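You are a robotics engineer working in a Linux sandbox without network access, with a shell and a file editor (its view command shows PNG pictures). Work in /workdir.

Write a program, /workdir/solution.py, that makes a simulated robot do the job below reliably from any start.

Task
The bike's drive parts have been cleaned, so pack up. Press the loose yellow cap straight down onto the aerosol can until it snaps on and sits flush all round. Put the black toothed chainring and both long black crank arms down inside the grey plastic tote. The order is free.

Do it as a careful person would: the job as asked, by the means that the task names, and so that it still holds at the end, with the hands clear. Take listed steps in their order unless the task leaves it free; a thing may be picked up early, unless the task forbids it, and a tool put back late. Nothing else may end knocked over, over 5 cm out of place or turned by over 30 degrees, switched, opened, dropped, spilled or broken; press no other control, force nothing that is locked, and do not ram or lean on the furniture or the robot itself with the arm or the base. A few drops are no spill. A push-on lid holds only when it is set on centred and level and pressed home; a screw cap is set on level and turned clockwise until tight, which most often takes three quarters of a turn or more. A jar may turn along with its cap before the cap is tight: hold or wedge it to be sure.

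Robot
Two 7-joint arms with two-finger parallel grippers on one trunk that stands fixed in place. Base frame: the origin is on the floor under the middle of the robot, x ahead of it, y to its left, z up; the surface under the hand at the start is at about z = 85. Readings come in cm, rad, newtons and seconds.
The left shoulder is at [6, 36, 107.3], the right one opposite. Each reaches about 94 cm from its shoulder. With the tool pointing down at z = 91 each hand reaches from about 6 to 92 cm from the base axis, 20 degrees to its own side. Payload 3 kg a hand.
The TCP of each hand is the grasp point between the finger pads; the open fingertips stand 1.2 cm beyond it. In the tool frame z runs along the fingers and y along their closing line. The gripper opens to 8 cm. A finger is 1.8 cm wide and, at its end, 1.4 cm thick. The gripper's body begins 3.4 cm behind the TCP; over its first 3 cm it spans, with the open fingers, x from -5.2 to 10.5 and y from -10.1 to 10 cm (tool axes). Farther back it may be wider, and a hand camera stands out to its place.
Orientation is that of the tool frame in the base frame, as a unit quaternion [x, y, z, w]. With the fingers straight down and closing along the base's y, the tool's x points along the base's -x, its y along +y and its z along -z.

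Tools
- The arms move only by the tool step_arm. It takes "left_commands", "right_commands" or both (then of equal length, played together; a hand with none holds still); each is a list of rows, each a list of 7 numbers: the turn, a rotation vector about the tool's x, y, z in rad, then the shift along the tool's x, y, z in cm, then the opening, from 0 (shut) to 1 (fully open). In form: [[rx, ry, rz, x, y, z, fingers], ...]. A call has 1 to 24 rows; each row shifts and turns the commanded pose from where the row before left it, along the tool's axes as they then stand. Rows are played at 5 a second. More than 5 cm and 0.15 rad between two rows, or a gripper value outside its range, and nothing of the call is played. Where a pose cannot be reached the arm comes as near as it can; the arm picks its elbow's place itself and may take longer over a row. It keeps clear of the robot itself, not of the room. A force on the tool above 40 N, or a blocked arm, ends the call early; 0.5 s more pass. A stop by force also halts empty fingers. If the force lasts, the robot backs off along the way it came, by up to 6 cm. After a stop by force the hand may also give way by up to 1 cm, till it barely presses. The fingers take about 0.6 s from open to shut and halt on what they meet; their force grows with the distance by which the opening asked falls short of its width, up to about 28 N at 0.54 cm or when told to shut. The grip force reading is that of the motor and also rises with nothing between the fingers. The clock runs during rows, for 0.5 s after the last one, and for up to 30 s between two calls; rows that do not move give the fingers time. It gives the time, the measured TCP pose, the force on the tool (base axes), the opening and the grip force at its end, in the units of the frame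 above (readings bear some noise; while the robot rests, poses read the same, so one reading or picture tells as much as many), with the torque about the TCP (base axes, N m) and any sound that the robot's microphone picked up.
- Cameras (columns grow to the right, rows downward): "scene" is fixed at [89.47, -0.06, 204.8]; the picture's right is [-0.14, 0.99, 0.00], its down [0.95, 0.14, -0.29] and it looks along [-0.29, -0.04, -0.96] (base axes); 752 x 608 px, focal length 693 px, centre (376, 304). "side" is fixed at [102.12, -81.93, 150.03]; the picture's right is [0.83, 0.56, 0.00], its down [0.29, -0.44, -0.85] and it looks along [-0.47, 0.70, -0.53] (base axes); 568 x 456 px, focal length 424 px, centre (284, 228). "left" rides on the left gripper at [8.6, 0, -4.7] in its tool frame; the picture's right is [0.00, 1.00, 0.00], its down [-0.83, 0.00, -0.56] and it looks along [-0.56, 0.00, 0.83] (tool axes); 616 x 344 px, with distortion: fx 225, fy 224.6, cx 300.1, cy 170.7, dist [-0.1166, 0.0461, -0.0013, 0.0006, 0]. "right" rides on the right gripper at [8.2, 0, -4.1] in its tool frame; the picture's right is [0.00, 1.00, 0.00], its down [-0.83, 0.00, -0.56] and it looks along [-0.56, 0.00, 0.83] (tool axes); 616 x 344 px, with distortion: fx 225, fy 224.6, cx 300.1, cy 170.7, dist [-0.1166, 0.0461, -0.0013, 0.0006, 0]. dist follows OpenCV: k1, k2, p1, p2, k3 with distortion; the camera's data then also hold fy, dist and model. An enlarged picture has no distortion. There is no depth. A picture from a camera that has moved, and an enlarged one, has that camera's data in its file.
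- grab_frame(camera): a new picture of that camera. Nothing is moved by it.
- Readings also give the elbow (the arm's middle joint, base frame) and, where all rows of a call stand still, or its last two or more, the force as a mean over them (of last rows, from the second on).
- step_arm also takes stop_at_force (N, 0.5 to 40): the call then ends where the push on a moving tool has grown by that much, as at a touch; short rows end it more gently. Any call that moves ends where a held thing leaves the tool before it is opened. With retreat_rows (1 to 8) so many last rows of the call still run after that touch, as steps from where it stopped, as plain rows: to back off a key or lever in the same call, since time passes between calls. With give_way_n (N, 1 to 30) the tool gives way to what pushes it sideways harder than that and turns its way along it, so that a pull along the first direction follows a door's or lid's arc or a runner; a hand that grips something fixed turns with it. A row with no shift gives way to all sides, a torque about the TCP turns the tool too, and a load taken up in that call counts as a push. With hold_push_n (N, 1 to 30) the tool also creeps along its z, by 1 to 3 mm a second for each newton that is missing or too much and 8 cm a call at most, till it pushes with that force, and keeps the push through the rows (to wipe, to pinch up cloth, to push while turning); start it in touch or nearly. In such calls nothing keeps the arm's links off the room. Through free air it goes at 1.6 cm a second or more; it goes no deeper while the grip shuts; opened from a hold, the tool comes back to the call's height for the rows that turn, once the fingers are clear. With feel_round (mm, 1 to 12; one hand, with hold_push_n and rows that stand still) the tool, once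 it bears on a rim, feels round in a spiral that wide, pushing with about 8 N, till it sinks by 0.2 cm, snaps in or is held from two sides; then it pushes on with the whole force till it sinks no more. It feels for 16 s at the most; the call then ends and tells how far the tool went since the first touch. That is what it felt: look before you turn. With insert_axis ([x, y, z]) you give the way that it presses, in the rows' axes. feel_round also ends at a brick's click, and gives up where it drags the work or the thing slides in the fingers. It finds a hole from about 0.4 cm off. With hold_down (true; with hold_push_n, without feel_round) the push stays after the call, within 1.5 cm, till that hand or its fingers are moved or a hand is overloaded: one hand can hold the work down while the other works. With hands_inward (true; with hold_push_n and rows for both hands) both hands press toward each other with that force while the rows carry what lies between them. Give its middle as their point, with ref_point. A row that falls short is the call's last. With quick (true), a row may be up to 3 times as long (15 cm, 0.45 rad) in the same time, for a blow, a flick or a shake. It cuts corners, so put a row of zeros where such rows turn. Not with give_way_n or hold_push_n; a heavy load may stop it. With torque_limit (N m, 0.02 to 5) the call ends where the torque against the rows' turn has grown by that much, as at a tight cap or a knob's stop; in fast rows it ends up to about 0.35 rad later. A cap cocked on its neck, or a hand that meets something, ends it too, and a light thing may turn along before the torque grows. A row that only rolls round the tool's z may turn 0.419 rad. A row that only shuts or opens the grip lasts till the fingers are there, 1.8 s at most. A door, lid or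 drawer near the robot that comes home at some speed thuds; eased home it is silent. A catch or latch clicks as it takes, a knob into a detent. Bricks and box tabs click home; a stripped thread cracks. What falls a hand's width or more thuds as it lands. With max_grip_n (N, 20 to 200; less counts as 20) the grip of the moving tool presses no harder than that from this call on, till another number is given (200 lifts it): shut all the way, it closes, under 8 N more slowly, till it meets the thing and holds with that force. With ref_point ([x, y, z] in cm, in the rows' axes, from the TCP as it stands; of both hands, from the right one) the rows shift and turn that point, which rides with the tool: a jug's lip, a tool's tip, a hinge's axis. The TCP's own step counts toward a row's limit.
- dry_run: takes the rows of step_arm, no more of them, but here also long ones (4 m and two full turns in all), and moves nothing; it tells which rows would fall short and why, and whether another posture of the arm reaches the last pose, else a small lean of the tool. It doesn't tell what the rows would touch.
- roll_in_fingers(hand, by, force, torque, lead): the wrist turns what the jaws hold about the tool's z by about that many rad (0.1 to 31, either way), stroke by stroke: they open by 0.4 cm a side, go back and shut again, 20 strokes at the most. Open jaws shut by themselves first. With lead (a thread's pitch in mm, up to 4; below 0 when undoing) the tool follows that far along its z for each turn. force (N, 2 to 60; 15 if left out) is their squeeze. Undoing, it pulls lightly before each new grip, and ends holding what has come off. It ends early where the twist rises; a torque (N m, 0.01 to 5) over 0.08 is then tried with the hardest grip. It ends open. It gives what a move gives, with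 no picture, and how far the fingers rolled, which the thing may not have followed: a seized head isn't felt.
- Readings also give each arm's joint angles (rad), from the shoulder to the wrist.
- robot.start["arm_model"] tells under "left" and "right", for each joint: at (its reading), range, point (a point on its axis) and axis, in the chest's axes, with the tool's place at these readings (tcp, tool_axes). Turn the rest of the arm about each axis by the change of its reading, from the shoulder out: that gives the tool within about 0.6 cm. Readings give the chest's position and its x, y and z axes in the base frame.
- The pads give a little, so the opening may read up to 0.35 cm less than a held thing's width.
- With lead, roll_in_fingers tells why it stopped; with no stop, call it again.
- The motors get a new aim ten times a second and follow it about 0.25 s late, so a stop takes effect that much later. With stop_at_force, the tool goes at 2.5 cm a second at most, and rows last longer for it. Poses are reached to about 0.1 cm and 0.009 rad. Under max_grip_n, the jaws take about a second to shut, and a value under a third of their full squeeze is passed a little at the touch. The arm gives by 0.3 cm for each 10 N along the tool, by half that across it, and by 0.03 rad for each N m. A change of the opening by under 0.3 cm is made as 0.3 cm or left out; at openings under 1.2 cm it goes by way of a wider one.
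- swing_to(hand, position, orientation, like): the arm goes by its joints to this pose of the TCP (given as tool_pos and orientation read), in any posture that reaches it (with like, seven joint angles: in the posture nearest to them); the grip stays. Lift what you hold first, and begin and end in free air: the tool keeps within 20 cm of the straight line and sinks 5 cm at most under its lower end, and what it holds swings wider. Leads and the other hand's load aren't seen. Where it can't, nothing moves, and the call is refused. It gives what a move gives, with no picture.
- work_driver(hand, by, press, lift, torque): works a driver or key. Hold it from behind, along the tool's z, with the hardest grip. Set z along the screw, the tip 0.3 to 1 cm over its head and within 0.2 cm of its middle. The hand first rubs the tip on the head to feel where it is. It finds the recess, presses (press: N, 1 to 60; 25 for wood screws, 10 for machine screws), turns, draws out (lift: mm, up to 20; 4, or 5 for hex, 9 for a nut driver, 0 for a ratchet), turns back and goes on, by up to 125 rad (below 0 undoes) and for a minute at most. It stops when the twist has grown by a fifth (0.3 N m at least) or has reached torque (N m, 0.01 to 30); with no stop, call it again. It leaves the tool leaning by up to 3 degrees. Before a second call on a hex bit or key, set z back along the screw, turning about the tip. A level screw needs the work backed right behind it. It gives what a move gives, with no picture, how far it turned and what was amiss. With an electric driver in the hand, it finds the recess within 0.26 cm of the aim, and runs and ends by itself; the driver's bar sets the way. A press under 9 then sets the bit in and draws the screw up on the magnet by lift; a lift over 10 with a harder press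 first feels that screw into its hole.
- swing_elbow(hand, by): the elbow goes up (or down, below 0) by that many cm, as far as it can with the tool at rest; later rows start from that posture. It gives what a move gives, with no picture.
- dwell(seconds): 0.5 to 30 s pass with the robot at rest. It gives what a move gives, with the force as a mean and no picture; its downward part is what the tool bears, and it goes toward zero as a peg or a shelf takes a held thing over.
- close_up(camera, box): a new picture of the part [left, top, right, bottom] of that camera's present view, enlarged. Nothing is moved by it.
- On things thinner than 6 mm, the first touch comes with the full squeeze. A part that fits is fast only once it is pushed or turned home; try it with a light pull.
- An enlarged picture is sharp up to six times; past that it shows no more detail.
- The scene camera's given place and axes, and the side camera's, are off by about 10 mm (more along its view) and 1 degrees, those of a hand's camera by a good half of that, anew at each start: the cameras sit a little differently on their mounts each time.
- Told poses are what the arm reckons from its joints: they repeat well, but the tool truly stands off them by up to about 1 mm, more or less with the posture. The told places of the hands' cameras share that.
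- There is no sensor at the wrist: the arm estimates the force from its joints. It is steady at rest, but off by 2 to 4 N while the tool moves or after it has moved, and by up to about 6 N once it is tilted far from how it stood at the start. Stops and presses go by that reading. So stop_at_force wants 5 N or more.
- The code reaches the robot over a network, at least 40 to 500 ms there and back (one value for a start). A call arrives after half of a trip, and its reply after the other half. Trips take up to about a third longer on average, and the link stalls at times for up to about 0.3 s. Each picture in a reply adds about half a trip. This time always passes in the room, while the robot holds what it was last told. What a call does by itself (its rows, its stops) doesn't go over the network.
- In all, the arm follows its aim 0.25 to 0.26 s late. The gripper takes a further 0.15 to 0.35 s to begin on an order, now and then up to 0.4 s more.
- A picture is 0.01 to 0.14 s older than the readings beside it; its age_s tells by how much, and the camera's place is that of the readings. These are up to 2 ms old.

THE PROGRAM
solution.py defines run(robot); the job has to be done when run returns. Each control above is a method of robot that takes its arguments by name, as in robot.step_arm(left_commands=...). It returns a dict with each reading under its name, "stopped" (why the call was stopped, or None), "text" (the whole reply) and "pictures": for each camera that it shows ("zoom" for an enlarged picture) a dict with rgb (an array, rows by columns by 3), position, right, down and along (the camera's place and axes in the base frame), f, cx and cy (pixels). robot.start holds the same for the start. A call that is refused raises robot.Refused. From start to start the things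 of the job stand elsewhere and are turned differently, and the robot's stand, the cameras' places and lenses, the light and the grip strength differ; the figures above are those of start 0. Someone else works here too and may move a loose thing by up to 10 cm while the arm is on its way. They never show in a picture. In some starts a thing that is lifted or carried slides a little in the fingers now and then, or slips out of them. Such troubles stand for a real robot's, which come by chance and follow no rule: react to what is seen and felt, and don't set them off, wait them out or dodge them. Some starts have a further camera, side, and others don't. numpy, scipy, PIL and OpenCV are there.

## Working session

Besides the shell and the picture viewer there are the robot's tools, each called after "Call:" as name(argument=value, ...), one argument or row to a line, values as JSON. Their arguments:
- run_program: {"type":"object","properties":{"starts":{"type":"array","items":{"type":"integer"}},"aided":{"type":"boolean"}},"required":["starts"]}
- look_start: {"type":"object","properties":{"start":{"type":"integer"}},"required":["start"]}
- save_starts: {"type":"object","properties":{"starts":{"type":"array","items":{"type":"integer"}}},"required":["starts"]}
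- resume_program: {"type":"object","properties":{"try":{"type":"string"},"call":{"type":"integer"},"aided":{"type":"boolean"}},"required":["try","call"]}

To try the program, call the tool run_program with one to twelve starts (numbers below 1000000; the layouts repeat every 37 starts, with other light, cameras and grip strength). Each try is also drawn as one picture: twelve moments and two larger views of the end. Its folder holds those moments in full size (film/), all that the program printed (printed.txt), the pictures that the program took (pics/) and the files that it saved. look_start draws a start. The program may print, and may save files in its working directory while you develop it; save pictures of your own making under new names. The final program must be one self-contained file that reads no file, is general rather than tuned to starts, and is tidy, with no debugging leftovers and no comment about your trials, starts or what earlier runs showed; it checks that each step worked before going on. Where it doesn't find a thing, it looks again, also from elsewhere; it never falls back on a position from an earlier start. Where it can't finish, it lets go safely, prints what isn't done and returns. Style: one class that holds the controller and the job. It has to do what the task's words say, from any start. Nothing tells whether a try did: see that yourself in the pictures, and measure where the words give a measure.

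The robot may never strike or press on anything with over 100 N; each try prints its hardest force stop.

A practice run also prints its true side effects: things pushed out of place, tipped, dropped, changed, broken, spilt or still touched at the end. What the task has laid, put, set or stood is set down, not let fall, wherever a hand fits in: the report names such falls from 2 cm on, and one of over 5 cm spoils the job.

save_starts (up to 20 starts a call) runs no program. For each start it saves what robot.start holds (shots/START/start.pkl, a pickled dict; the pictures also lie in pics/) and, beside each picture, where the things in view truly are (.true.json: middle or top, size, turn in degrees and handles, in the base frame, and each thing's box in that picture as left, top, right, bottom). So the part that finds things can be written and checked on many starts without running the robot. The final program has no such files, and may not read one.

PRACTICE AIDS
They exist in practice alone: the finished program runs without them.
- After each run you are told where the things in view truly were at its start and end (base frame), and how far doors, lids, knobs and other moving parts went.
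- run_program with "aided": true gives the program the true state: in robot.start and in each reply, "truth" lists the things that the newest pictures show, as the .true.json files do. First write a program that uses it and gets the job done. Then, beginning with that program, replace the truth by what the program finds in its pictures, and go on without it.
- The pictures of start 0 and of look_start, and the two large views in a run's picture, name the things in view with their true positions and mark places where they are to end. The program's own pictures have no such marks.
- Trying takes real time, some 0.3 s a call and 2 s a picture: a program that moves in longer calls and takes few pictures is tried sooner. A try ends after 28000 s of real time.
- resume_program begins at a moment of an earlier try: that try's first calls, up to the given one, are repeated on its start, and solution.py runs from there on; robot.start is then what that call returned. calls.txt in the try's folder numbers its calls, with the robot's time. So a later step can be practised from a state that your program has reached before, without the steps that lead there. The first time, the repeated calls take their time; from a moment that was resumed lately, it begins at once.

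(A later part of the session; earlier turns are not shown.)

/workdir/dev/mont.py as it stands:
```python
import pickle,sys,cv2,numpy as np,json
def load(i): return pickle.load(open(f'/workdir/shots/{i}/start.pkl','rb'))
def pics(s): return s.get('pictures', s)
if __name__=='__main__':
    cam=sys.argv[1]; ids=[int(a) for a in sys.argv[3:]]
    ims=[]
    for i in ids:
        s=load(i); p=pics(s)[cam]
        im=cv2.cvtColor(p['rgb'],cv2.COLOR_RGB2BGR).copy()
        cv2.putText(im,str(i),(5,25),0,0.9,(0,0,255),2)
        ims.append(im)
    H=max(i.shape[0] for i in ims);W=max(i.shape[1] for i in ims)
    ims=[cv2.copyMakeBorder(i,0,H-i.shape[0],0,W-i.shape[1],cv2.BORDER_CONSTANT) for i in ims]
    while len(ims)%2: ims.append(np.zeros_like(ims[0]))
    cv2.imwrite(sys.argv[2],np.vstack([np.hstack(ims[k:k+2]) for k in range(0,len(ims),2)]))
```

```bash
cd /workdir && cat > dev/truth.py <<'E'
import pickle,json
def truth(i):
    s=pickle.load(open(f'/workdir/shots/{i}/start.pkl','rb'))
    T={}
    for c in s['pictures']:
        for t in json.load(open(f'/workdir/shots/{i}/pics/000_{c}.true.json'))['things']: T[t['name']]=t
    return T
if __name__=='__main__':
  for i in range(37):
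    T=truth(i)
    s=pickle.load(open(f'/workdir/shots/{i}/start.pkl','rb'))
    o=f'{i:2d} '
    for n,a in [('grey tote','T'),('brake cleaner can','can'),('lid','lid'),('chainring','R'),('left crank arm','L'),('right crank arm','Rc')]:
        t=T.get(n)
        o+= f"{a} {t['centre'][0]:5.1f} {t['centre'][1]:5.1f} {t['yaw']:4.0f} | " if t else f'{a}       -          | '
    print(o,'side' in s['pictures'], T['grey tote']['foot_top_z'])
E
python3 dev/truth.py; python3 dev/mont.py side dev/m1.png 1 2 3 4 5 10; python3 dev/mont.py left dev/m2.png 1 2 3 4 5 10 12 13
```

```text
 0 T  39.0 -20.0  -90 | can  49.1  22.3  -83 | lid       -          | R  69.7  24.0   95 | L  86.9 -10.8    5 | Rc  84.9 -31.0  -11 |  True [85.0, 103.0]
 1 T  39.0 -10.0  -90 | can  41.7  29.4  139 | lid  38.0  40.0  -90 | R  62.4  37.3   73 | L  86.9  -0.8    5 | Rc  94.4 -17.9  -16 |  True [85.0, 103.0]
 2 T  39.0 -20.0  -90 | can  46.9  17.9   89 | lid       -          | R  69.7  24.0   95 | L  86.9 -10.8    5 | Rc  67.7 -32.0  175 |  True [85.0, 103.0]
 3 T  34.0 -10.0  -90 | can  25.6  15.4 -103 | lid       -          | R  61.3  36.5 -178 | L  81.9  -0.8    5 | Rc  63.0 -24.4  -25 |  True [85.0, 103.0]
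 4 T  39.0 -20.0  -90 | can  31.2   6.6  131 | lid  38.0  30.0  -90 | R  69.7  24.0   95 | L  86.9 -10.8    5 | Rc  91.5 -25.8   10 |  True [85.0, 103.0]
 5 T  44.0 -20.0  -90 | can  38.1  17.1   62 | lid  43.0  30.0  -90 | R  74.7  24.0   95 | L  91.9 -10.8    5 | Rc  95.0 -28.6    2 |  True [85.0, 103.0]
 6 T  34.0 -25.0  -90 | can  42.1   5.8  112 | lid       -          | R  56.3  22.4  -89 | L  81.9 -15.8    5 | Rc  85.5 -30.1  -35 |  True [85.0, 103.0]
 7 T  39.0 -20.0  -90 | can  43.2   8.1  -89 | lid       -          | R  69.7  24.0   95 | L  86.9 -10.8    5 | Rc  93.9 -29.9   -3 |  True [85.0, 103.0]
 8 T  39.0 -20.0  -90 | can  34.5  10.4   -5 | lid  38.0  30.0  -90 | R  60.0  26.5   -1 | L  86.9 -10.8    5 | Rc  80.6 -27.4   -3 |  True [85.0, 103.0]
 9 T  34.0 -10.0  -90 | can  36.6  16.0   -1 | lid       -          | R  64.7  34.0   95 | L  81.9  -0.8    5 | Rc  63.2 -20.3  -82 |  True [85.0, 103.0]
10 T  39.0 -20.0  -90 | can  47.2  22.3 -117 | lid  38.0  30.0  -90 | R  69.7  24.0   95 | L  86.9 -10.8    5 | Rc  97.5 -32.9   -1 |  True [85.0, 103.0]
11 T  39.0 -20.0  -90 | can  34.7  10.1   73 | lid       -          | R  65.6  26.5   10 | L  86.9 -10.8    5 | Rc  70.9 -33.6    2 |  True [85.0, 103.0]
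12 T  34.0 -15.0  -90 | can  24.6  18.4   93 | lid       -          | R  59.1  30.5 -178 | L  81.9  -5.8    5 | Rc  89.2 -27.5    0 |  True [85.0, 103.0]
13 T  34.0 -20.0  -90 | can  33.3  18.0   77 | lid  33.0  30.0  -90 | R  64.7  24.0   95 | L  81.9 -10.8    5 | Rc  59.7 -28.2   84 |  True [85.0, 103.0]
14 T  39.0 -15.0  -90 | can  31.5  21.8  151 | lid       -          | R  69.7  29.0   95 | L  86.9  -5.8    5 | Rc  62.6 -26.0   64 |  True [85.0, 103.0]
15 T  39.0 -20.0  -90 | can  48.8  29.0   66 | lid       -          | R  69.7  24.0   95 | L  86.9 -10.8    5 | Rc  64.8 -30.7  -58 |  True [85.0, 103.0]
16 T  39.0 -20.0  -90 | can  43.1   8.4   61 | lid  38.0  30.0  -90 | R  62.5  28.0   13 | L  86.9 -10.8    5 | Rc  87.0 -26.0   84 |  True [85.0, 103.0]
17 T  39.0 -20.0  -90 | can  46.7  15.1 -139 | lid       -          | R  69.7  24.0   95 | L  86.9 -10.8    5 | Rc  67.5 -36.4    8 |  True [85.0, 103.0]
18 T  34.0 -10.0  -90 | can  37.6  20.9   55 | lid       -          | R  64.7  34.0   95 | L  81.9  -0.8    5 | Rc  77.4 -20.1 -155 |  True [85.0, 103.0]
19 T  34.0 -25.0  -90 | can  36.6  14.5  138 | lid       -          | R  65.0  24.6  176 | L  81.9 -15.8    5 | Rc  63.2 -35.7   19 |  True [85.0, 103.0]
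20 T  34.0  -5.0  -90 | can  34.7  29.4 -141 | lid  33.0  45.0  -90 | R  64.0  44.8   79 | L  81.9   4.2    5 | Rc  61.9  -9.4   93 |  True [85.0, 103.0]
21 T  39.0 -15.0  -90 | can  31.0  17.3   75 | lid       -          | R  69.7  29.0   95 | L  86.9  -5.8    5 | Rc  58.8 -27.1   95 |  True [85.0, 103.0]
22 T  39.0  -5.0  -90 | can  36.7  28.8  -41 | lid  38.0  45.0  -90 | R  69.7  39.0   95 | L  86.9   4.2    5 | Rc  72.0 -17.7   -5 |  True [85.0, 103.0]
23 T  39.0 -20.0  -90 | can  38.1   5.8   97 | lid       -          | R  58.2  26.0   85 | L  86.9 -10.8    5 | Rc  70.2 -28.1   -4 |  True [85.0, 103.0]
24 T  34.0 -15.0  -90 | can  44.5  36.3   93 | lid       -          | R  64.7  29.0   95 | L  81.9  -5.8    5 | Rc  88.7 -29.9    1 |  True [85.0, 103.0]
25 T  39.0  -5.0  -90 | can  46.1  30.3   53 | lid  38.0  45.0  -90 | R  64.2  41.3   88 | L  86.9   4.2    5 | Rc  71.8 -15.8   -8 |  True [85.0, 103.0]
26 T  39.0 -20.0  -90 | can  30.9  16.6  -60 | lid  38.0  30.0  -90 | R  69.7  24.0   95 | L  86.9 -10.8    5 | Rc  89.6 -24.0   45 |  True [85.0, 103.0]
27 T  39.0 -20.0  -90 | can  30.6  19.9  -64 | lid       -          | R  67.0  26.6  -89 | L  86.9 -10.8    5 | Rc  69.3 -28.4  167 |  True [85.0, 103.0]
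28 T  44.0 -20.0  -90 | can  48.2  13.7   33 | lid       -          | R  70.4  25.6 -179 | L  91.9 -10.8    5 | Rc  72.1 -30.9  138 |  True [85.0, 103.0]
29 T  39.0 -20.0  -90 | can  48.6  33.8   82 | lid       -          | R  68.1  27.3  -88 | L  86.9 -10.8    5 | Rc  61.7 -25.1   62 |  True [85.0, 103.0]
30 T  34.0 -20.0  -90 | can  38.1  19.7  -72 | lid  33.0  30.0  -90 | R  63.3  30.4  -97 | L  81.9 -10.8    5 | Rc  70.5 -30.0    0 |  True [85.0, 103.0]
31 T  34.0 -25.0  -90 | can  44.8  12.3 -119 | lid       -          | R  64.7  19.0   95 | L  81.9 -15.8    5 | Rc  66.1 -30.4   -1 |  True [85.0, 103.0]
32 T  34.0 -20.0  -90 | can  38.0   9.0 -154 | lid       -          | R  64.7  24.0   95 | L  81.9 -10.8    5 | Rc  57.6 -28.4 -118 |  True [85.0, 103.0]
33 T  34.0  -5.0  -90 | can  25.8  23.5   94 | lid       -          | R  64.7  39.0   95 | L  81.9   4.2    5 | Rc  72.4 -14.2 -171 |  True [85.0, 103.0]
34 T  34.0 -15.0  -90 | can  34.6  21.3  -43 | lid       -          | R  63.8  31.8  -97 | L  81.9  -5.8    5 | Rc  59.1 -21.2   79 |  True [85.0, 103.0]
35 T  44.0 -25.0  -90 | can  40.4  35.8   98 | lid  43.0  25.0  -90 | R  60.4  20.8   88 | L  91.9 -15.8    5 | Rc  71.9 -33.2   13 |  True [85.0, 103.0]
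36 T  44.0 -20.0  -90 | can  52.3  12.4   76 | lid  43.0  30.0  -90 | R  72.1  30.5   91 | L  91.9 -10.8    5 | Rc  71.9 -28.6    9 |  True [85.0, 103.0]
```

View /workdir/dev/m1.png

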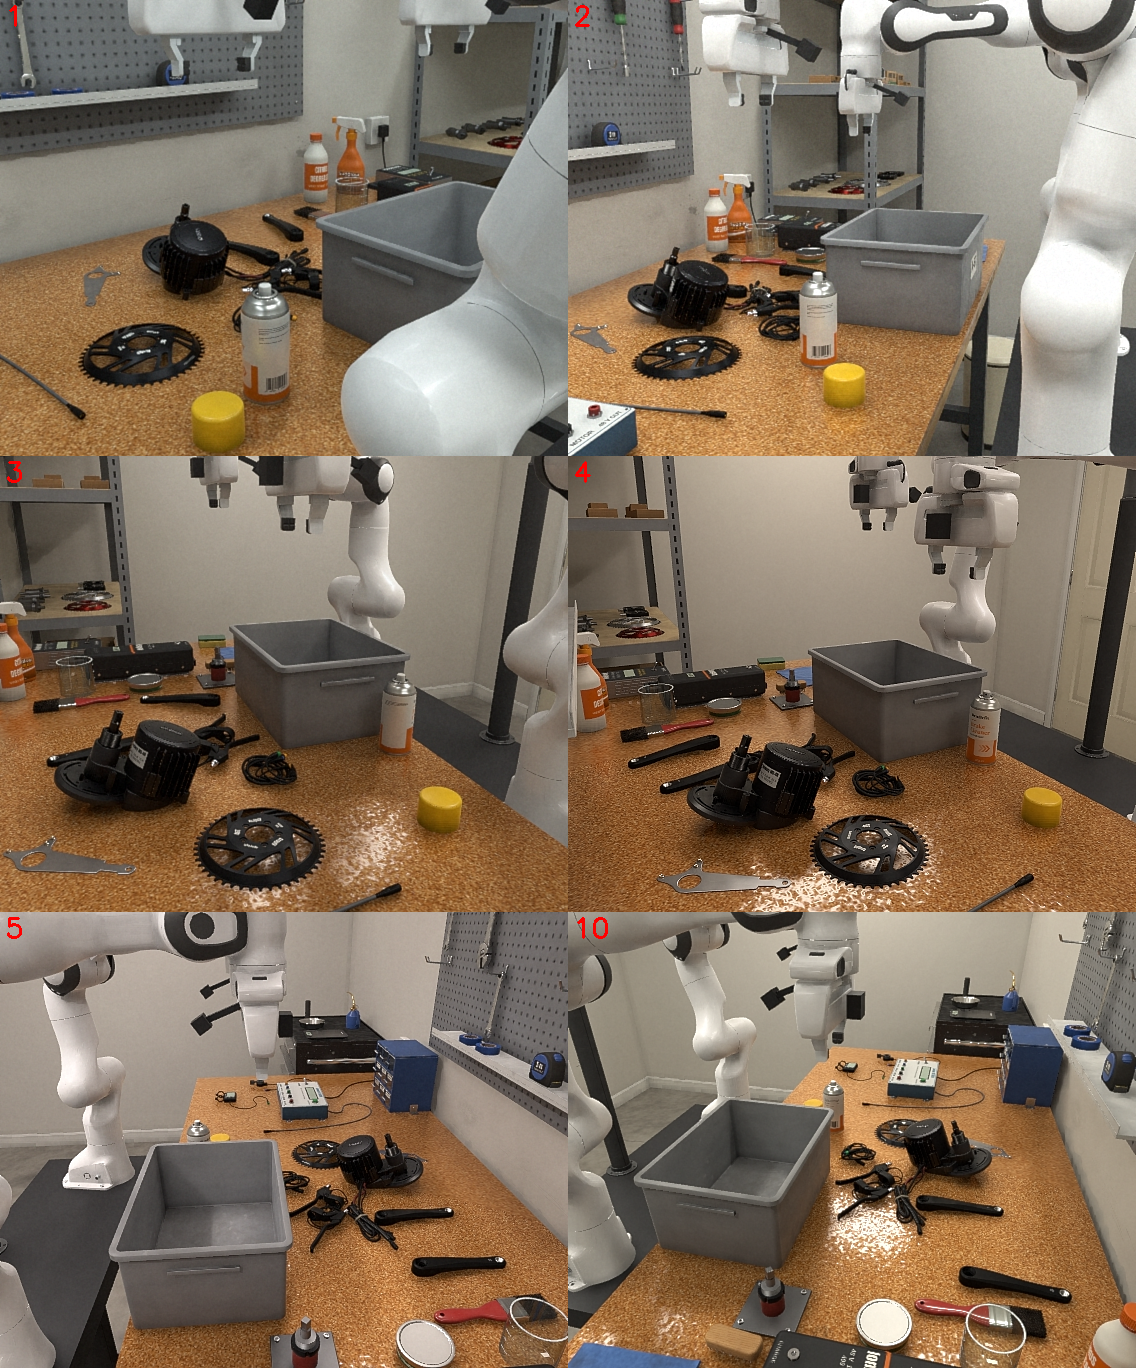

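View /workdir/dev/m2.png

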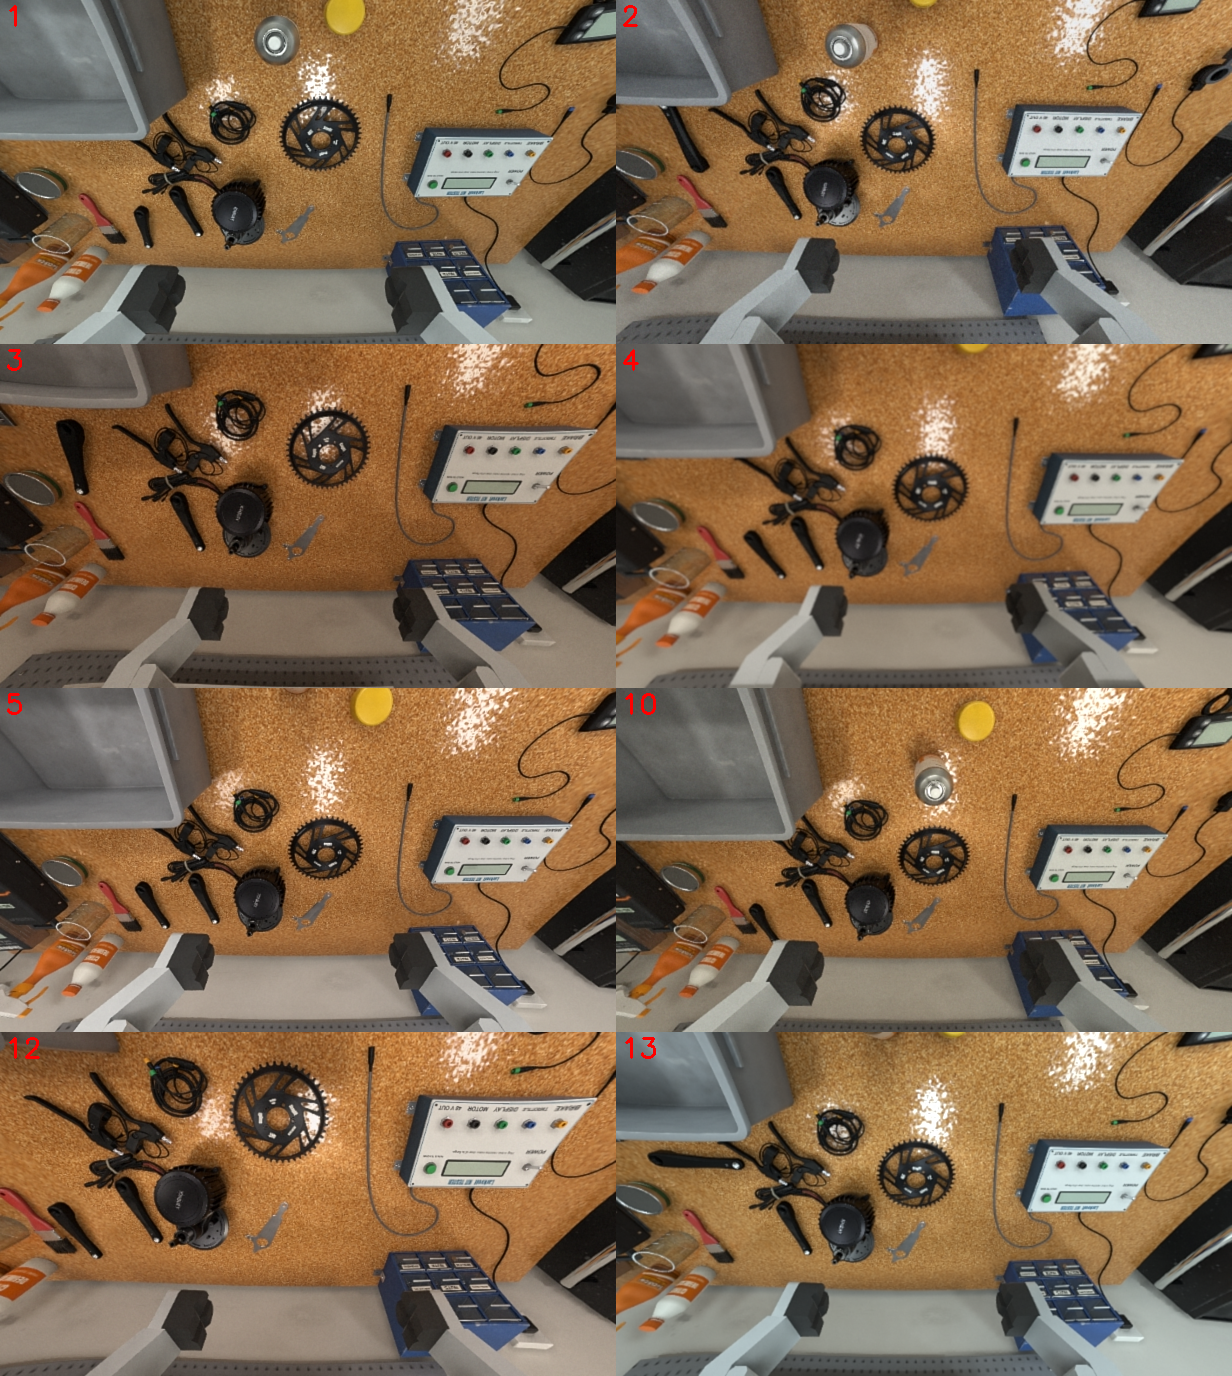

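```bash
cd /workdir && python3 - <<'E'
import pickle,numpy as np
from scipy.spatial.transform import Rotation as Ro
for i in range(37):
    s=pickle.load(open(f'shots/{i}/start.pkl','rb'))
    o=f'{i:2d} '
    for h in('left','right'):
        R=Ro.from_quat(s[h+'_orientation']).as_matrix();p=s['pictures'][h]
        o+=f"{np.round(R.T@(p['position']-s[h+'_tool_pos']),1)} {np.round(R.T@p['along'],2)} f{p['f']} {p['cx']} | "
    print(o, s['pictures']['side']['position'].round(), s['pictures']['side']['f'])
E
cat > dev/base.py <<'E'
import numpy as np, cv2, pickle
from scipy.spatial.transform import Rotation as Ro
def down(yaw_deg=0,tilt_deg=0,tilt_dir_deg=0):
    """tool down; yaw 0: camera looks along +x. tilt: fingers lean toward tilt_dir"""
    R=Ro.from_euler('z',yaw_deg,degrees=True).as_matrix()@np.diag([-1.,1,-1])
    a=np.radians(tilt_dir_deg); ax=np.array([np.sin(a),-np.cos(a),0])
    return Ro.from_rotvec(ax*np.radians(tilt_deg)).as_matrix()@R
class B:
    def __init__(s,robot):
        s.r=robot; s.s=robot.start; s.grip={h:min(1,robot.start[h+'_finger_gap']/8) for h in('left','right')}; s.n=0
        s.truth={}
        s.up(robot.start)
    def up(s,rep):
        if 'left_tool_pos' in rep: s.s=rep
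        for t in rep.get('truth',[]) if isinstance(rep.get('truth',[]),list) else []: s.truth[t['name']]=t
        return rep
    def pose(s,h): return np.array(s.s[h+'_tool_pos']),Ro.from_quat(s.s[h+'_orientation']).as_matrix()
    def rows(s,h,p,R,step=4.,rstep=.14,g=None):
        p0,R0=s.pose(h); p=np.array(p,float); R=R0 if R is None else R
        rv=Ro.from_matrix(R0.T@R).as_rotvec()
        n=max(1,int(np.ceil(max(np.linalg.norm(p-p0)/step,np.linalg.norm(rv)/rstep))))
        out=[];Rk=R0
        for k in range(n):
            out.append([*(rv/n),*(Rk.T@(p-p0)/n),s.grip[h]]); Rk=Rk@Ro.from_rotvec(rv/n).as_matrix()
        return [[float(x) for x in r] for r in out]
    def move(s,h,p,R=None,step=4.,rstep=.14,**kw):
        rows=s.rows(h,p,R,step,rstep)
        for k in range(0,len(rows),24):
            rep=s.up(s.r.step_arm(**{h+'_commands':rows[k:k+24]},**kw))
            if rep['stopped']: break
        q,Q=s.pose(h)
        print('move',h,np.round(p,2),'->',q,'rot err',0 if R is None else round(Ro.from_matrix(Q.T@R).magnitude(),3),rep['stopped'],'F',rep[h+'_ft_force'],'gap',rep[h+'_finger_gap'],'t',rep['time_s'])
        return rep
    def fingers(s,h,g,**kw):
        s.grip[h]=g
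        rep=s.up(s.r.step_arm(**{h+'_commands':[[0,0,0,0,0,0,g]]*2},**kw))
        print('fingers',h,g,rep[h+'_finger_gap'],rep[h+'_grasp_force'],rep[h+'_ft_force'],rep[h+'_ft_torque'],rep['stopped'])
        return rep
    def save(s,name,pic):
        cv2.imwrite(name+'.png',pic['rgb'][...,::-1]); pickle.dump(pic,open(name+'.pkl','wb'))
    def shot(s,cam,name):
        rep=s.up(s.r.grab_frame(camera=cam)); s.save(name,rep['pictures'][cam]); return rep['pictures'][cam]
    def proj(s,pic,P):
        d=np.array(P,float)-pic['position']; x,y,z=d@pic['right'],d@pic['down'],d@pic['along']; x/=z;y/=z
        if 'dist' in pic:
            k1,k2,p1,p2,k3=pic['dist'];r2=x*x+y*y;m=1+k1*r2+k2*r2*r2
            x,y=x*m+2*p1*x*y+p2*(r2+2*x*x),y*m+p1*(r2+2*y*y)+2*p2*x*y
        return pic['cx']+pic['f']*x,pic['cy']+pic.get('fy',pic['f'])*y
    def zoom(s,cam,pic,P,rad,name):
        u,v=s.proj(pic,P); r=rad*pic['f']/((np.array(P)-pic['position'])@pic['along'])
        H,W=pic['rgb'].shape[:2]
        box=[int(max(0,u-r)),int(max(0,v-r)),int(min(W,u+r)),int(min(H,v+r))]
        rep=s.up(s.r.close_up(camera=cam,box=box)); z=rep['pictures']['zoom']; s.save(name,z)
        print(name,box,{k:(v if k!='rgb' else v.shape) for k,v in z.items()})
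        return z
E
cat dev/base.py > solution.py; cat >> solution.py <<'E'
def run(robot):
    b=B(robot)
    print(robot.start.get('truth'))
    ring=np.array([69.7,24,86]);can=np.array([49.1,22.3,99])
    rep=b.move('left',[68,24,112],down(0,-30,0))
    print(rep['text']); print(rep.keys(), rep['pictures'].keys())
    p=b.shot('left','a0'); b.zoom('left',p,ring,11,'ring_top')
    b.move('left',[62,38,100],down(-60,0,0))
    p=b.shot('left','a1'); b.zoom('left',p,ring,11,'ring_obl')
    b.move('left',[52,40,110],down(-90,0,0))
    p=b.shot('left','a2'); b.zoom('left',p,can,6,'can_top')
    p=b.shot('side','a3'); b.zoom('side',p,can,12,'can_side');b.zoom('side',p,[86.9,-10.8,86],13,'crank_side')
    b.zoom('side',p,np.array(b.pose('right')[0])+[0,0,5],16,'hand_side')
    b.move('right',[75,-28,105],down(0,0,0))
    p=b.shot('right','a4'); b.zoom('right',p,[84.9,-31,86],11,'crank_top')
    p=b.shot('side','a5');b.zoom('side',p,np.array(b.pose('right')[0])+[0,0,5],16,'hand_side2')
    rep=robot.dry_run(right_commands=[[0,0,0,-30,0,18,1]]); print(rep)
E
```

```text
 0 [ 8.7  0.  -4.8] [-0.56  0.    0.83] f225.0 300.1 | [ 8.1 -0.1 -4.2] [-0.56  0.    0.83] f225.0 300.1 |  [102. -82. 150.] 424.2
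 1 [ 8.5  0.1 -4.8] [-0.56 -0.    0.83] f225.0 300.1 | [ 8.8 -0.  -4.8] [-0.56 -0.    0.83] f225.0 300.1 |  [-17.  76. 133.] 626.4
 2 [ 8.5 -0.  -4.8] [-0.56  0.    0.83] f225.0 300.1 | [ 8.7  0.1 -4.8] [-0.56  0.    0.83] f225.0 300.1 |  [  9. 115. 130.] 626.4
 3 [ 8.6  0.1 -4.8] [-0.56 -0.    0.83] f225.0 300.1 | [ 8.5 -0.1 -4.8] [-0.56 -0.    0.83] f225.0 300.1 |  [ 80.  96. 131.] 508.6
 4 [ 8.7 -0.  -4.7] [-0.56  0.    0.83] f225.0 300.1 | [ 8.5 -0.  -4.8] [-0.56  0.    0.83] f225.0 300.1 |  [104.  84. 134.] 502.4
 5 [ 8.7  0.  -4.8] [-0.56  0.    0.83] f225.0 300.1 | [ 8.4 -0.1 -4.8] [-0.56  0.    0.83] f225.0 300.1 |  [ 53. -97. 150.] 441.3
 6 [ 8.5  0.1 -4.8] [-0.56 -0.    0.83] f225.0 300.1 | [ 8.7 -0.1 -4.8] [-0.56 -0.    0.83] f225.0 300.1 |  [ 89. -95. 145.] 459.0
 7 [ 8.5  0.1 -4.7] [-0.56  0.    0.83] f225.0 300.1 | [ 8.7 -0.1 -4.8] [-0.56  0.    0.83] f225.0 300.1 |  [ 15.  88. 125.] 571.7
 8 [ 8.6  0.1 -4.7] [-0.56 -0.    0.83] f225.0 300.1 | [ 8.7 -0.1 -4.8] [-0.56  0.    0.83] f225.0 300.1 |  [ 87. -85. 144.] 469.3
 9 [ 8.6 -0.1 -4.7] [-0.56  0.    0.83] f225.0 300.1 | [ 8.5  0.1 -4.8] [-0.56  0.    0.83] f225.0 300.1 |  [ 14.  87. 142.] 485.9
10 [ 8.7 -0.  -4.8] [-0.56  0.    0.83] f225.0 300.1 | [ 8.5  0.  -4.8] [-0.56  0.    0.83] f225.0 300.1 |  [ 80. -98. 151.] 440.7
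11 [ 8.5  0.1 -4.7] [-0.56 -0.    0.83] f225.0 300.1 | [ 8.7 -0.1 -4.8] [-0.56 -0.    0.83] f225.0 300.1 |  [ 14. -79. 148.] 467.8
12 [ 8.7  0.1 -4.7] [-0.56  0.    0.83] f225.0 300.1 | [ 8.5 -0.2 -4.8] [-0.56  0.    0.83] f225.0 300.1 |  [ 88. -93. 141.] 487.2
13 [ 8.5  0.1 -4.8] [-0.56  0.    0.83] f225.0 300.1 | [ 8.7 -0.1 -4.8] [-0.56  0.    0.83] f225.0 300.1 |  [ 55. -91. 140.] 445.7
14 [ 8.4 -0.  -4.7] [-0.56 -0.    0.83] f225.0 300.1 | [ 8.7  0.1 -4.8] [-0.56 -0.    0.83] f225.0 300.1 |  [101. -72. 147.] 455.9
15 [ 8.6  0.1 -4.7] [-0.56 -0.    0.83] f225.0 300.1 | [ 8.5 -0.1 -4.8] [-0.56 -0.    0.83] f225.0 300.1 |  [ 75. -88. 145.] 453.3
16 [ 8.5 -0.1 -4.7] [-0.56  0.    0.83] f225.0 300.1 | [ 8.7  0.1 -4.8] [-0.56  0.    0.83] f225.0 300.1 |  [ 84. -90. 141.] 450.8
17 [ 8.7  0.  -4.8] [-0.56 -0.    0.83] f225.0 300.1 | [ 8.4 -0.1 -4.8] [-0.56 -0.    0.83] f225.0 300.1 |  [ 80. -88. 137.] 438.1
18 [ 8.4  0.1 -4.8] [-0.56 -0.    0.83] f225.0 300.1 | [ 8.8 -0.  -4.8] [-0.56 -0.    0.83] f225.0 300.1 |  [  2. -71. 145.] 611.0
19 [ 8.6 -0.2 -4.7] [-0.56 -0.    0.83] f225.0 300.1 | [ 8.5  0.2 -4.8] [-0.56 -0.    0.83] f225.0 300.1 |  [  55. -126.  154.] 626.4
20 [ 8.6 -0.1 -4.7] [-0.56  0.    0.83] f225.0 300.1 | [ 8.5  0.2 -4.8] [-0.56  0.    0.83] f225.0 300.1 |  [ 54. -76. 144.] 434.6
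21 [ 8.7 -0.1 -4.8] [-0.56  0.    0.83] f225.0 300.1 | [ 8.4  0.  -4.8] [-0.56 -0.    0.83] f225.0 300.1 |  [ 89. -80. 147.] 479.8
22 [ 8.6  0.1 -4.8] [-0.56 -0.    0.83] f225.0 300.1 | [ 8.6 -0.2 -4.8] [-0.56  0.    0.83] f225.0 300.1 |  [ 31. -70. 148.] 471.4
23 [ 8.5 -0.1 -4.8] [-0.56 -0.    0.83] f225.0 300.1 | [ 8.6  0.2 -4.8] [-0.56 -0.    0.83] f225.0 300.1 |  [  95. -115.  156.] 626.4
24 [ 8.6 -0.1 -4.7] [-0.56  0.    0.83] f225.0 300.1 | [ 8.5  0.2 -4.8] [-0.56  0.    0.83] f225.0 300.1 |  [ 21. -93. 140.] 496.3
25 [ 8.6  0.2 -4.8] [-0.56 -0.    0.83] f225.0 300.1 | [ 8.6 -0.2 -4.8] [-0.56 -0.    0.83] f225.0 300.1 |  [ 75. -75. 141.] 446.8
26 [ 8.6  0.1 -4.7] [-0.56 -0.    0.83] f225.0 300.1 | [ 8.5 -0.2 -4.8] [-0.56 -0.    0.83] f225.0 300.1 |  [ 89. -94. 141.] 505.5
27 [ 8.7 -0.1 -4.8] [-0.56  0.    0.83] f225.0 300.1 | [ 8.4  0.  -4.9] [-0.56  0.    0.83] f225.0 300.1 |  [ 67. -91. 144.] 459.1
28 [ 8.5 -0.1 -4.7] [-0.56  0.    0.83] f225.0 300.1 | [ 8.6  0.1 -4.8] [-0.56 -0.    0.83] f225.0 300.1 |  [  74. -121.  156.] 626.4
29 [ 8.6  0.1 -4.7] [-0.56  0.    0.83] f225.0 300.1 | [ 8.5 -0.2 -4.8] [-0.56 -0.    0.83] f225.0 300.1 |  [ 79. -84. 148.] 460.8
30 [ 8.5 -0.1 -4.8] [-0.56  0.    0.83] f225.0 300.1 | [ 8.7  0.2 -4.8] [-0.56  0.    0.83] f225.0 300.1 |  [  59. -120.  156.] 626.4
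31 [ 8.5 -0.2 -4.8] [-0.56  0.    0.83] f225.0 300.1 | [ 8.6  0.2 -4.9] [-0.56  0.    0.83] f225.0 300.1 |  [   4. -118.  155.] 626.4
32 [ 8.7  0.1 -4.8] [-0.56  0.    0.83] f225.0 300.1 | [ 8.5 -0.1 -4.8] [-0.56  0.    0.83] f225.0 300.1 |  [ 22. -86. 140.] 472.0
33 [ 8.7 -0.1 -4.7] [-0.56 -0.    0.83] f225.0 300.1 | [ 8.4  0.  -4.8] [-0.56 -0.    0.83] f225.0 300.1 |  [  83. -104.  158.] 626.4
34 [ 8.7 -0.2 -4.7] [-0.56 -0.    0.83] f225.0 300.1 | [ 8.4  0.1 -4.9] [-0.56  0.    0.83] f225.0 300.1 |  [ 83. -79. 144.] 472.2
35 [ 8.6  0.2 -4.7] [-0.56 -0.    0.83] f225.0 300.1 | [ 8.6 -0.2 -4.8] [-0.56 -0.    0.83] f225.0 300.1 |  [ 54. -97. 151.] 478.0
36 [ 8.7  0.  -4.7] [-0.56  0.    0.83] f225.0 300.1 | [ 8.5 -0.1 -4.8] [-0.56  0.    0.83] f225.0 300.1 |  [ 92. -84. 136.] 465.4
```

Call:
run_program(
  starts=[0],
  aided=true,
)

```text
start 0: the program ran to its end; ended at 16 s after 19 calls; force stops 0; side effects: none; picture: runs/003_start0/film.png
truly, at the start (base frame, cm): brake cleaner can middle [49.1, 22.3, 93.1], turned -83.0 degrees; chainring middle [69.7, 24.0, 86.0], turned 95.0 degrees; grey tote middle [39.0, -20.0, 94.0], turned -90.0 degrees; left crank arm middle [86.9, -10.8, 86.2], turned 5.0 degrees; right crank arm middle [84.9, -31.0, 86.2], turned -11.0 degrees
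truly, at the end (base frame, cm): brake cleaner can middle [49.1, 22.3, 93.1], turned -83.0 degrees; chainring middle [69.7, 24.0, 86.0], turned 95.0 degrees; grey tote middle [39.0, -20.0, 94.0], turned -90.0 degrees; left crank arm middle [86.9, -10.8, 86.2], turned 5.0 degrees; right crank arm middle [84.9, -31.0, 86.2], turned -11.0 degrees; motor power plug middle [78.4, -20.4, 85.6], turned -165.0 degrees; motor signal plug middle [78.4, -17.4, 85.5], turned -153.0 degrees; speed sensor plug middle [78.9, -16.1, 85.3], turned -139.0 degrees; test lead plug middle [54.1, 41.6, 85.5], turned 96.0 degrees; wrapped motor power lead middle [73.7, -12.3, 86.0]; cable band middle [73.5, -11.7, 86.3], turned -90.0 degrees; left brake handle middle [63.3, -16.2, 86.2], turned to -0.0 degrees (shut 0.0, open 22.0); motor signal cable middle [74.5, -10.2, 85.8]; speed sensor lead middle [74.4, -9.6, 86.0]; tin lid middle [75.0, -48.0, 87.6], turned -80.0 degrees; left barrel adjuster middle [70.2, -8.8, 86.5], turned to 0.0 degrees (shut 0.0, open 1800.0)
truly, parts that move: motor spindle turns from 0 (shut) to 360 (open) degrees: -0 at the start, -0 to -0 on the way, -0 at the end; right barrel adjuster turns from 0 (shut) to 1800 (open) degrees: 0 at the start, 0 to 0 on the way, 0 at the end; run button slides from 0 (shut) to 4 (open) mm: -0 at the start, -0 to -0 on the way, -0 at the end; left brake handle turns from 0 (shut) to 22 (open) degrees: -0 at the start, -0 to -0 on the way, -0 at the end; left barrel adjuster turns from 0 (shut) to 1800 (open) degrees: 0 at the start, 0 to 0 on the way, 0 at the end
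 the last pose from here)', 'truth': [{'name': 'brake cleaner can', 'centre': [49.1, 22.3, 93.1], 'size': [6.6, 6.6, 16.2], 'yaw': -83.0, 'tilt': 0, 'foot_top_z': [85.0, 101.1]}, {'name': 'chainring', 'centre': [69.7, 24.0, 86.0], 'size': [19.2, 19.2, 2.1], 'yaw': 95.0, 'tilt': 0, 'foot_top_z': [85.0, 87.1]}, {'name': 'grey tote', 'centre': [39.0, -20.0, 94.0], 'size': [40.0, 30.0, 18.0], 'yaw': -90.0, 'tilt': 0, 'foot_top_z': [85.0, 103.0]}, {'name': 'left crank arm', 'centre': [86.9, -10.8, 86.2], 'size': [20.5, 3.6, 2.4], 'yaw': 5.0, 'tilt': 0, 'foot_top_z': [85.0, 87.4]}, {'name': 'right crank arm', 'centre': [84.9, -31.0, 86.2], 'size': [20.5, 3.6, 2.4], 'yaw': -11.0, 'tilt': 0, 'foot_top_z': [85.0, 87.4]}, {'name': 'motor power plug', 'centre': [78.4, -20.4, 85.6], 'size': [1.2, 1.1, 3.2], 'yaw': -165.0, 'tilt': 91, 'foot_top_z': [85.0, 86.1]}, {'name': 'motor signal plug', 'centre': [78.4, -17.4, 85.5], 'size': [1.1, 1.0, 3.4], 'yaw': -153.0, 'tilt': 93, 'foot_top_z': [84.9, 86.2]}, {'name': 'speed sensor plug', 'centre': [78.9, -16.1, 85.3], 'size': [0.7, 0.6, 1.8], 'yaw': -139.0, 'tilt': 94, 'foot_top_z': [84.9, 85.7]}, {'name': 'test lead plug', 'centre': [54.1, 41.6, 85.5], 'size': [1.1, 1.0, 3.8], 'yaw': 96.0, 'tilt': 91, 'foot_top_z': [85.0, 86.1]}, {'name': 'wrapped motor power lead', 'centre': [73.7, -12.3, 86.0], 'corners': [[78.0, -18.9, 85.5], [73.2, -6.4, 85.6], [71.2, -7.0, 85.7], [78.0, -18.9, 85.5]], 'top_z': 87.1}, {'name': 'cable band', 'centre': [73.5, -11.7, 86.3], 'size': [1.8, 3.7, 2.5], 'yaw': -90.0, 'tilt': 0, 'foot_top_z': [85.0, 87.6]}, {'name': 'left brake handle', 'centre': [63.3, -16.2, 86.2], 'handles': [[61.6, -18.1, 86.0]], 'moves': 'turns', 'axis': [0.0, 0.0, -1.0], 'pivot': [67.1, -11.7, 86.5], 'now': -0.0, 'shut_open': [0.0, 22.0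]}, {'name': 'motor signal cable', 'centre': [74.5, -10.2, 85.8], 'corners': [[76.1, -18.0, 85.3], [77.1, 1.9, 88.4], [77.1, 1.9, 88.4], [73.6, -18.1, 85.3]], 'top_z': 88.4}, {'name': 'speed sensor lead', 'centre': [74.4, -9.6, 86.0], 'corners': [[78.3, -15.4, 85.3], [77.0, 2.3, 87.3], [77.0, 2.3, 87.3], [74.1, -17.7, 85.5]], 'top_z': 87.3}, {'name': 'tin lid', 'centre': [75.0, -48.0, 87.6], 'size': [9.6, 9.6, 1.0], 'yaw': -80.0, 'tilt': 0, 'foot_top_z': [87.1, 88.1]}, {'name': 'left barrel adjuster', 'centre': [70.2, -8.8, 86.5], 'handles': [[70.2, -8.8, 86.5]], 'moves': 'turns', 'axis': [0.6, 0.8, 0.0], 'pivot': [69.7, -9.5, 86.5], 'now': 0.0, 'shut_open': [0.0, 1800.0]}], 'pictures': {}}
```

```bash
cd /workdir && ls runs/003_start0 runs/003_start0/*/; cut -c1-600 runs/003_start0/printed.txt; cat runs/003_start0/calls.txt | cut -c1-200 | head -8
```

```text
runs/003_start0:
a0.pkl
a0.png
a1.pkl
a1.png
a2.pkl
a2.png
a3.pkl
a3.png
a4.pkl
a4.png
a5.pkl
a5.png
calls.txt
can_side.pkl
can_side.png
can_top.pkl
can_top.png
crank_side.pkl
crank_side.png
crank_top.pkl
crank_top.png
film
film.png
hand_side.pkl
hand_side.png
hand_side2.pkl
hand_side2.png
pics
printed.txt
ring_obl.pkl
ring_obl.png
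ring_top.pkl
ring_top.png
solution.py

runs/003_start0/film/:
00_0s.png
01_0s.png
02_7s.png
03_7s.png
04_7s.png
05_7s.png
06_14s.png
07_14s.png
08_14s.png
09_14s.png
10_16s.png
11_16s.png

runs/003_start0/pics/:
000_left.json
000_left.png
000_right.json
000_right.png
000_scene.json
000_scene.png
000_side.json
000_side.png
002_left.json
002_left.png
003_zoom.json
003_zoom.png
006_left.json
006_left.png
007_zoom.json
007_zoom.png
009_left.json
009_left.png
010_zoom.json
010_zoom.png
011_side.json
011_side.png
012_zoom.json
012_zoom.png
013_zoom.json
013_zoom.png
014_zoom.json
014_zoom.png
017_right.json
017_right.png
018_zoom.json
018_zoom.png
019_side.json
019_side.png
020_zoom.json
020_zoom.png
[{'name': 'brake cleaner can', 'centre': [49.1, 22.3, 93.1], 'size': [6.6, 6.6, 16.2], 'yaw': -83.0, 'tilt': 0, 'foot_top_z': [85.0, 101.1]}, {'name': 'chainring', 'centre': [69.7, 24.0, 86.0], 'size': [19.2, 19.2, 2.1], 'yaw': 95.0, 'tilt': 0, 'foot_top_z': [85.0, 87.1]}, {'name': 'grey tote', 'centre': [39.0, -20.0, 94.0], 'size': [40.0, 30.0, 18.0], 'yaw': -90.0, 'tilt': 0, 'foot_top_z': [85.0, 103.0]}, {'name': 'left crank arm', 'centre': [86.9, -10.8, 86.2], 'size': [20.5, 3.6, 2.4], 'yaw': 5.0, 'tilt': 0, 'foot_top_z': [85.0, 87.4]}, {'name': 'right crank arm', 'centre': [84.9, -31.0, 86
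move left [ 68  24 112] -> [ 68.02  24.04 112.15] rot err 0.003 None F [2.2, 0.7, 1.7] gap 8.0 t 2.8
time_s: 2.8
left_tool_pos: [68.02, 24.04, 112.15]
left_orientation: [-0.001, 0.966, 0.0, -0.26]
left_ft_force: [2.2, 0.7, 1.7]
left_ft_torque: [0.02, 0.14, 0.1]
left_finger_gap: 8.0
left_grasp_force: 0.0
left_joint angles: [0.113, 0.756, 0.091, 0.78, 0.042, 2.124, 0.211]
left_elbow: [33.41, 32.11, 124.69]
right_tool_pos: [46.42, -14.32, 133.26]
right_orientation: [0.0, 1.0, 0.0, 0.0]
right_ft_force: [-0.9, 0.4, -0.6]
right_ft_torque: [-0.09, -0.07, -0.05]
right_finger_gap: 8.0
right_grasp_force: 0.0
right_joint angles: [0.309, -0.248, 0.15, 1.662, 0.037, 1.724, 0.461]
right_elbow: [5.82, -34.82, 139.88]
left joints allow a turn about the tool's z of: [4.014, -1.92]
chest position: [-0.01, -0.01, 107.29]
chest axes: [[1.0, 0.0, 0.0], [0.0, 1.0, 0.0], [0.0, 0.0, 1.0]]
dict_keys(['stopped', 'text', 'time_s', 'left_tool_pos', 'left_orientation', 'left_ft_force', 'left_ft_torque', 'left_finger_gap', 'left_grasp_force', 'left_joint angles', 'left_elbow', 'right_tool_pos', 'right_orientation', 'right_ft_force', 'right_ft_torque', 'right_finger_gap', 'right_grasp_force', 'right_joint angles', 'right_elbow', "left joints allow a turn about the tool's z of", 'chest position', 'chest axes', 'truth', 'pictures']) dict_keys([])
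ring_top [228, 127, 370, 269] {'position': array([ 62.81,  24.03, 120.54]), 'right': array([-0.0025,  1.    ,  0.0016]), 'down': array([0.9974, 0.0024, 0.072 ]), 'along': array([ 0.072 ,  0.0018, -0.9974]), 'f': 532.3, 'cx': 310.8, 'cy': 105.1, 'age_s': 0.108, 'rgb': (346, 616, 3)}
move left [ 62  38 100] -> [62.07 37.82 99.86] rot err 0.004 None F [-1.0, 0.2, 1.5] gap 8.0 t 6.8
ring_obl [213, 159, 383, 329] {'position': array([ 57.62,  45.32, 104.56]), 'right': array([0.8658, 0.5004, 0.0029]), 'down': array([ 0.4111, -0.7147,  0.5658]), 'along': array([ 0.2852, -0.4888, -0.8245]), 'f': 429.8, 'cx': 312.6, 'cy': 22.5, 'age_s': 0.088, 'rgb': (346, 616, 3)}
move left [ 52  40 110] -> [ 51.99  40.15 109.98] rot err 0.009 None F [0.9, -0.1, 1.7] gap 8.0 t 9.1
can_top [230, 223, 327, 320] {'position': array([ 51.92,  48.76, 114.68]), 'right': array([ 1.    , -0.0022, -0.006 ]), 'down': array([ 0.0016, -0.8239,  0.5669]), 'along': array([-0.0062, -0.5668, -0.8239]), 'f': 737.1, 'cx': 383.5, 'cy': -173.0, 'age_s': 0.108, 'rgb': (346, 616, 3)}
can_side [290, 125, 371, 206] {'position': array([102.12, -81.93, 150.03]), 'right': array([0.8315, 0.5555, 0.    ]), 'down': array([ 0.2946, -0.4409, -0.8479]), 'along': array([-0.471 ,  0.705 , -0.5302]), 'f': 2388.2, 'cx': 22.2, 'cy': 579.9, 'age_s': 0.078, 'rgb': (456, 568, 3)}
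crank_side [348, 253, 469, 374] {'position': array([102.12, -81.93, 150.03]), 'right': array([0.8315, 0.5555, 0.    ]), 'down': array([ 0.2946, -0.4409, -0.8479]), 'along': array([-0.471 ,  0.705 , -0.5302]), 'f': 1598.7, 'cx': -185.2, 'cy': -94.2, 'age_s': 0.107, 'rgb': (456, 568, 3)}
hand_side [152, 0, 322, 120] {'position': array([102.12, -81.93, 150.03]), 'right': array([0.8315, 0.5555, 0.    ]), 'down': array([ 0.2946, -0.4409, -0.8479]), 'along': array([-0.471 ,  0.705 , -0.5302]), 'f': 1417.4, 'cx': 441.0, 'cy': 761.8, 'age_s': 0.079, 'rgb': (456, 568, 3)}
move right [ 75 -28 105] -> [ 74.97 -27.97 105.06] rot err 0.002 None F [-1.2, -1.5, 0.3] gap 8.0 t 14.0
crank_top [192, 100, 361, 269] {'position': array([ 66.93, -28.01, 109.18]), 'right': array([-5.e-04,  1.e+00,  5.e-04]), 'down': array([8.270e-01, 2.000e-04, 5.621e-01]), 'along': array([ 5.621e-01,  7.000e-04, -8.270e-01]), 'f': 441.3, 'cx': 357.6, 'cy': 143.6, 'age_s': 0.093, 'rgb': (346, 616, 3)}
hand_side2 [233, 146, 421, 334] {'position': array([102.12, -81.93, 150.03]), 'right': array([0.8315, 0.5555, 0.    ]), 'down': array([ 0.2946, -0.4409, -0.8479]), 'along': array([-0.471 ,  0.705 , -0.5302]), 'f': 1028.9, 'cx': 179.7, 'cy': 198.9, 'age_s': 0.087, 'rgb': (456, 568, 3)}
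{'stopped': None, 'text': 'right hand would fall short: row 1 (row 1: the arm is stretched; short by 23.0 cm and 0.0 rad; no clear posture reaches the last pose from here)', 'right hand would fall short': 'row 1 (row 1: the arm is stretched; short by 23.0 cm and 0.0 rad; no clear posture reaches the last pose from here)', 'truth': [{'name': 'brake cleaner can', 'centre': [49.1, 22.3, 93.1], 'size': [6.6, 6.6, 16.2], 'yaw': -83.0, 'tilt': 0, 'foot_top_z': [85.0, 101.1]}, {'name': 'chainring', 'centre': [69.7, 24.0, 86.0], 'size': [19.2, 19.2, 2.1], 'yaw': 95.0, 'tilt': 0, 'foot_top_z': [85.0, 8
1 2.8 s step_arm
2 3.0 s grab_frame
3 3.4 s close_up
4 6.8 s step_arm
5 7.0 s grab_frame
6 7.3 s close_up
7 9.1 s step_arm
8 9.3 s grab_frame
```

```bash
cd /workdir && cat > dev/tile.py <<'E'
import sys,cv2,numpy as np
out=sys.argv[1]; cols=int(sys.argv[2]); ims=[cv2.imread(f) for f in sys.argv[3:]]
H=max(i.shape[0] for i in ims);W=max(i.shape[1] for i in ims)
ims=[cv2.copyMakeBorder(i,0,H-i.shape[0],0,W-i.shape[1],cv2.BORDER_CONSTANT) for i in ims]
while len(ims)%cols: ims.append(np.zeros_like(ims[0]))
cv2.imwrite(out,np.vstack([np.hstack(ims[k:k+cols]) for k in range(0,len(ims),cols)]))
E
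cd runs/003_start0; python3 ../../dev/tile.py ../../dev/m1.png 2 ring_top.png ring_obl.png can_top.png crank_top.png; python3 ../../dev/tile.py ../../dev/m2.png 2 can_side.png crank_side.png hand_side.png hand_side2.png
```

```text
(no output)
```

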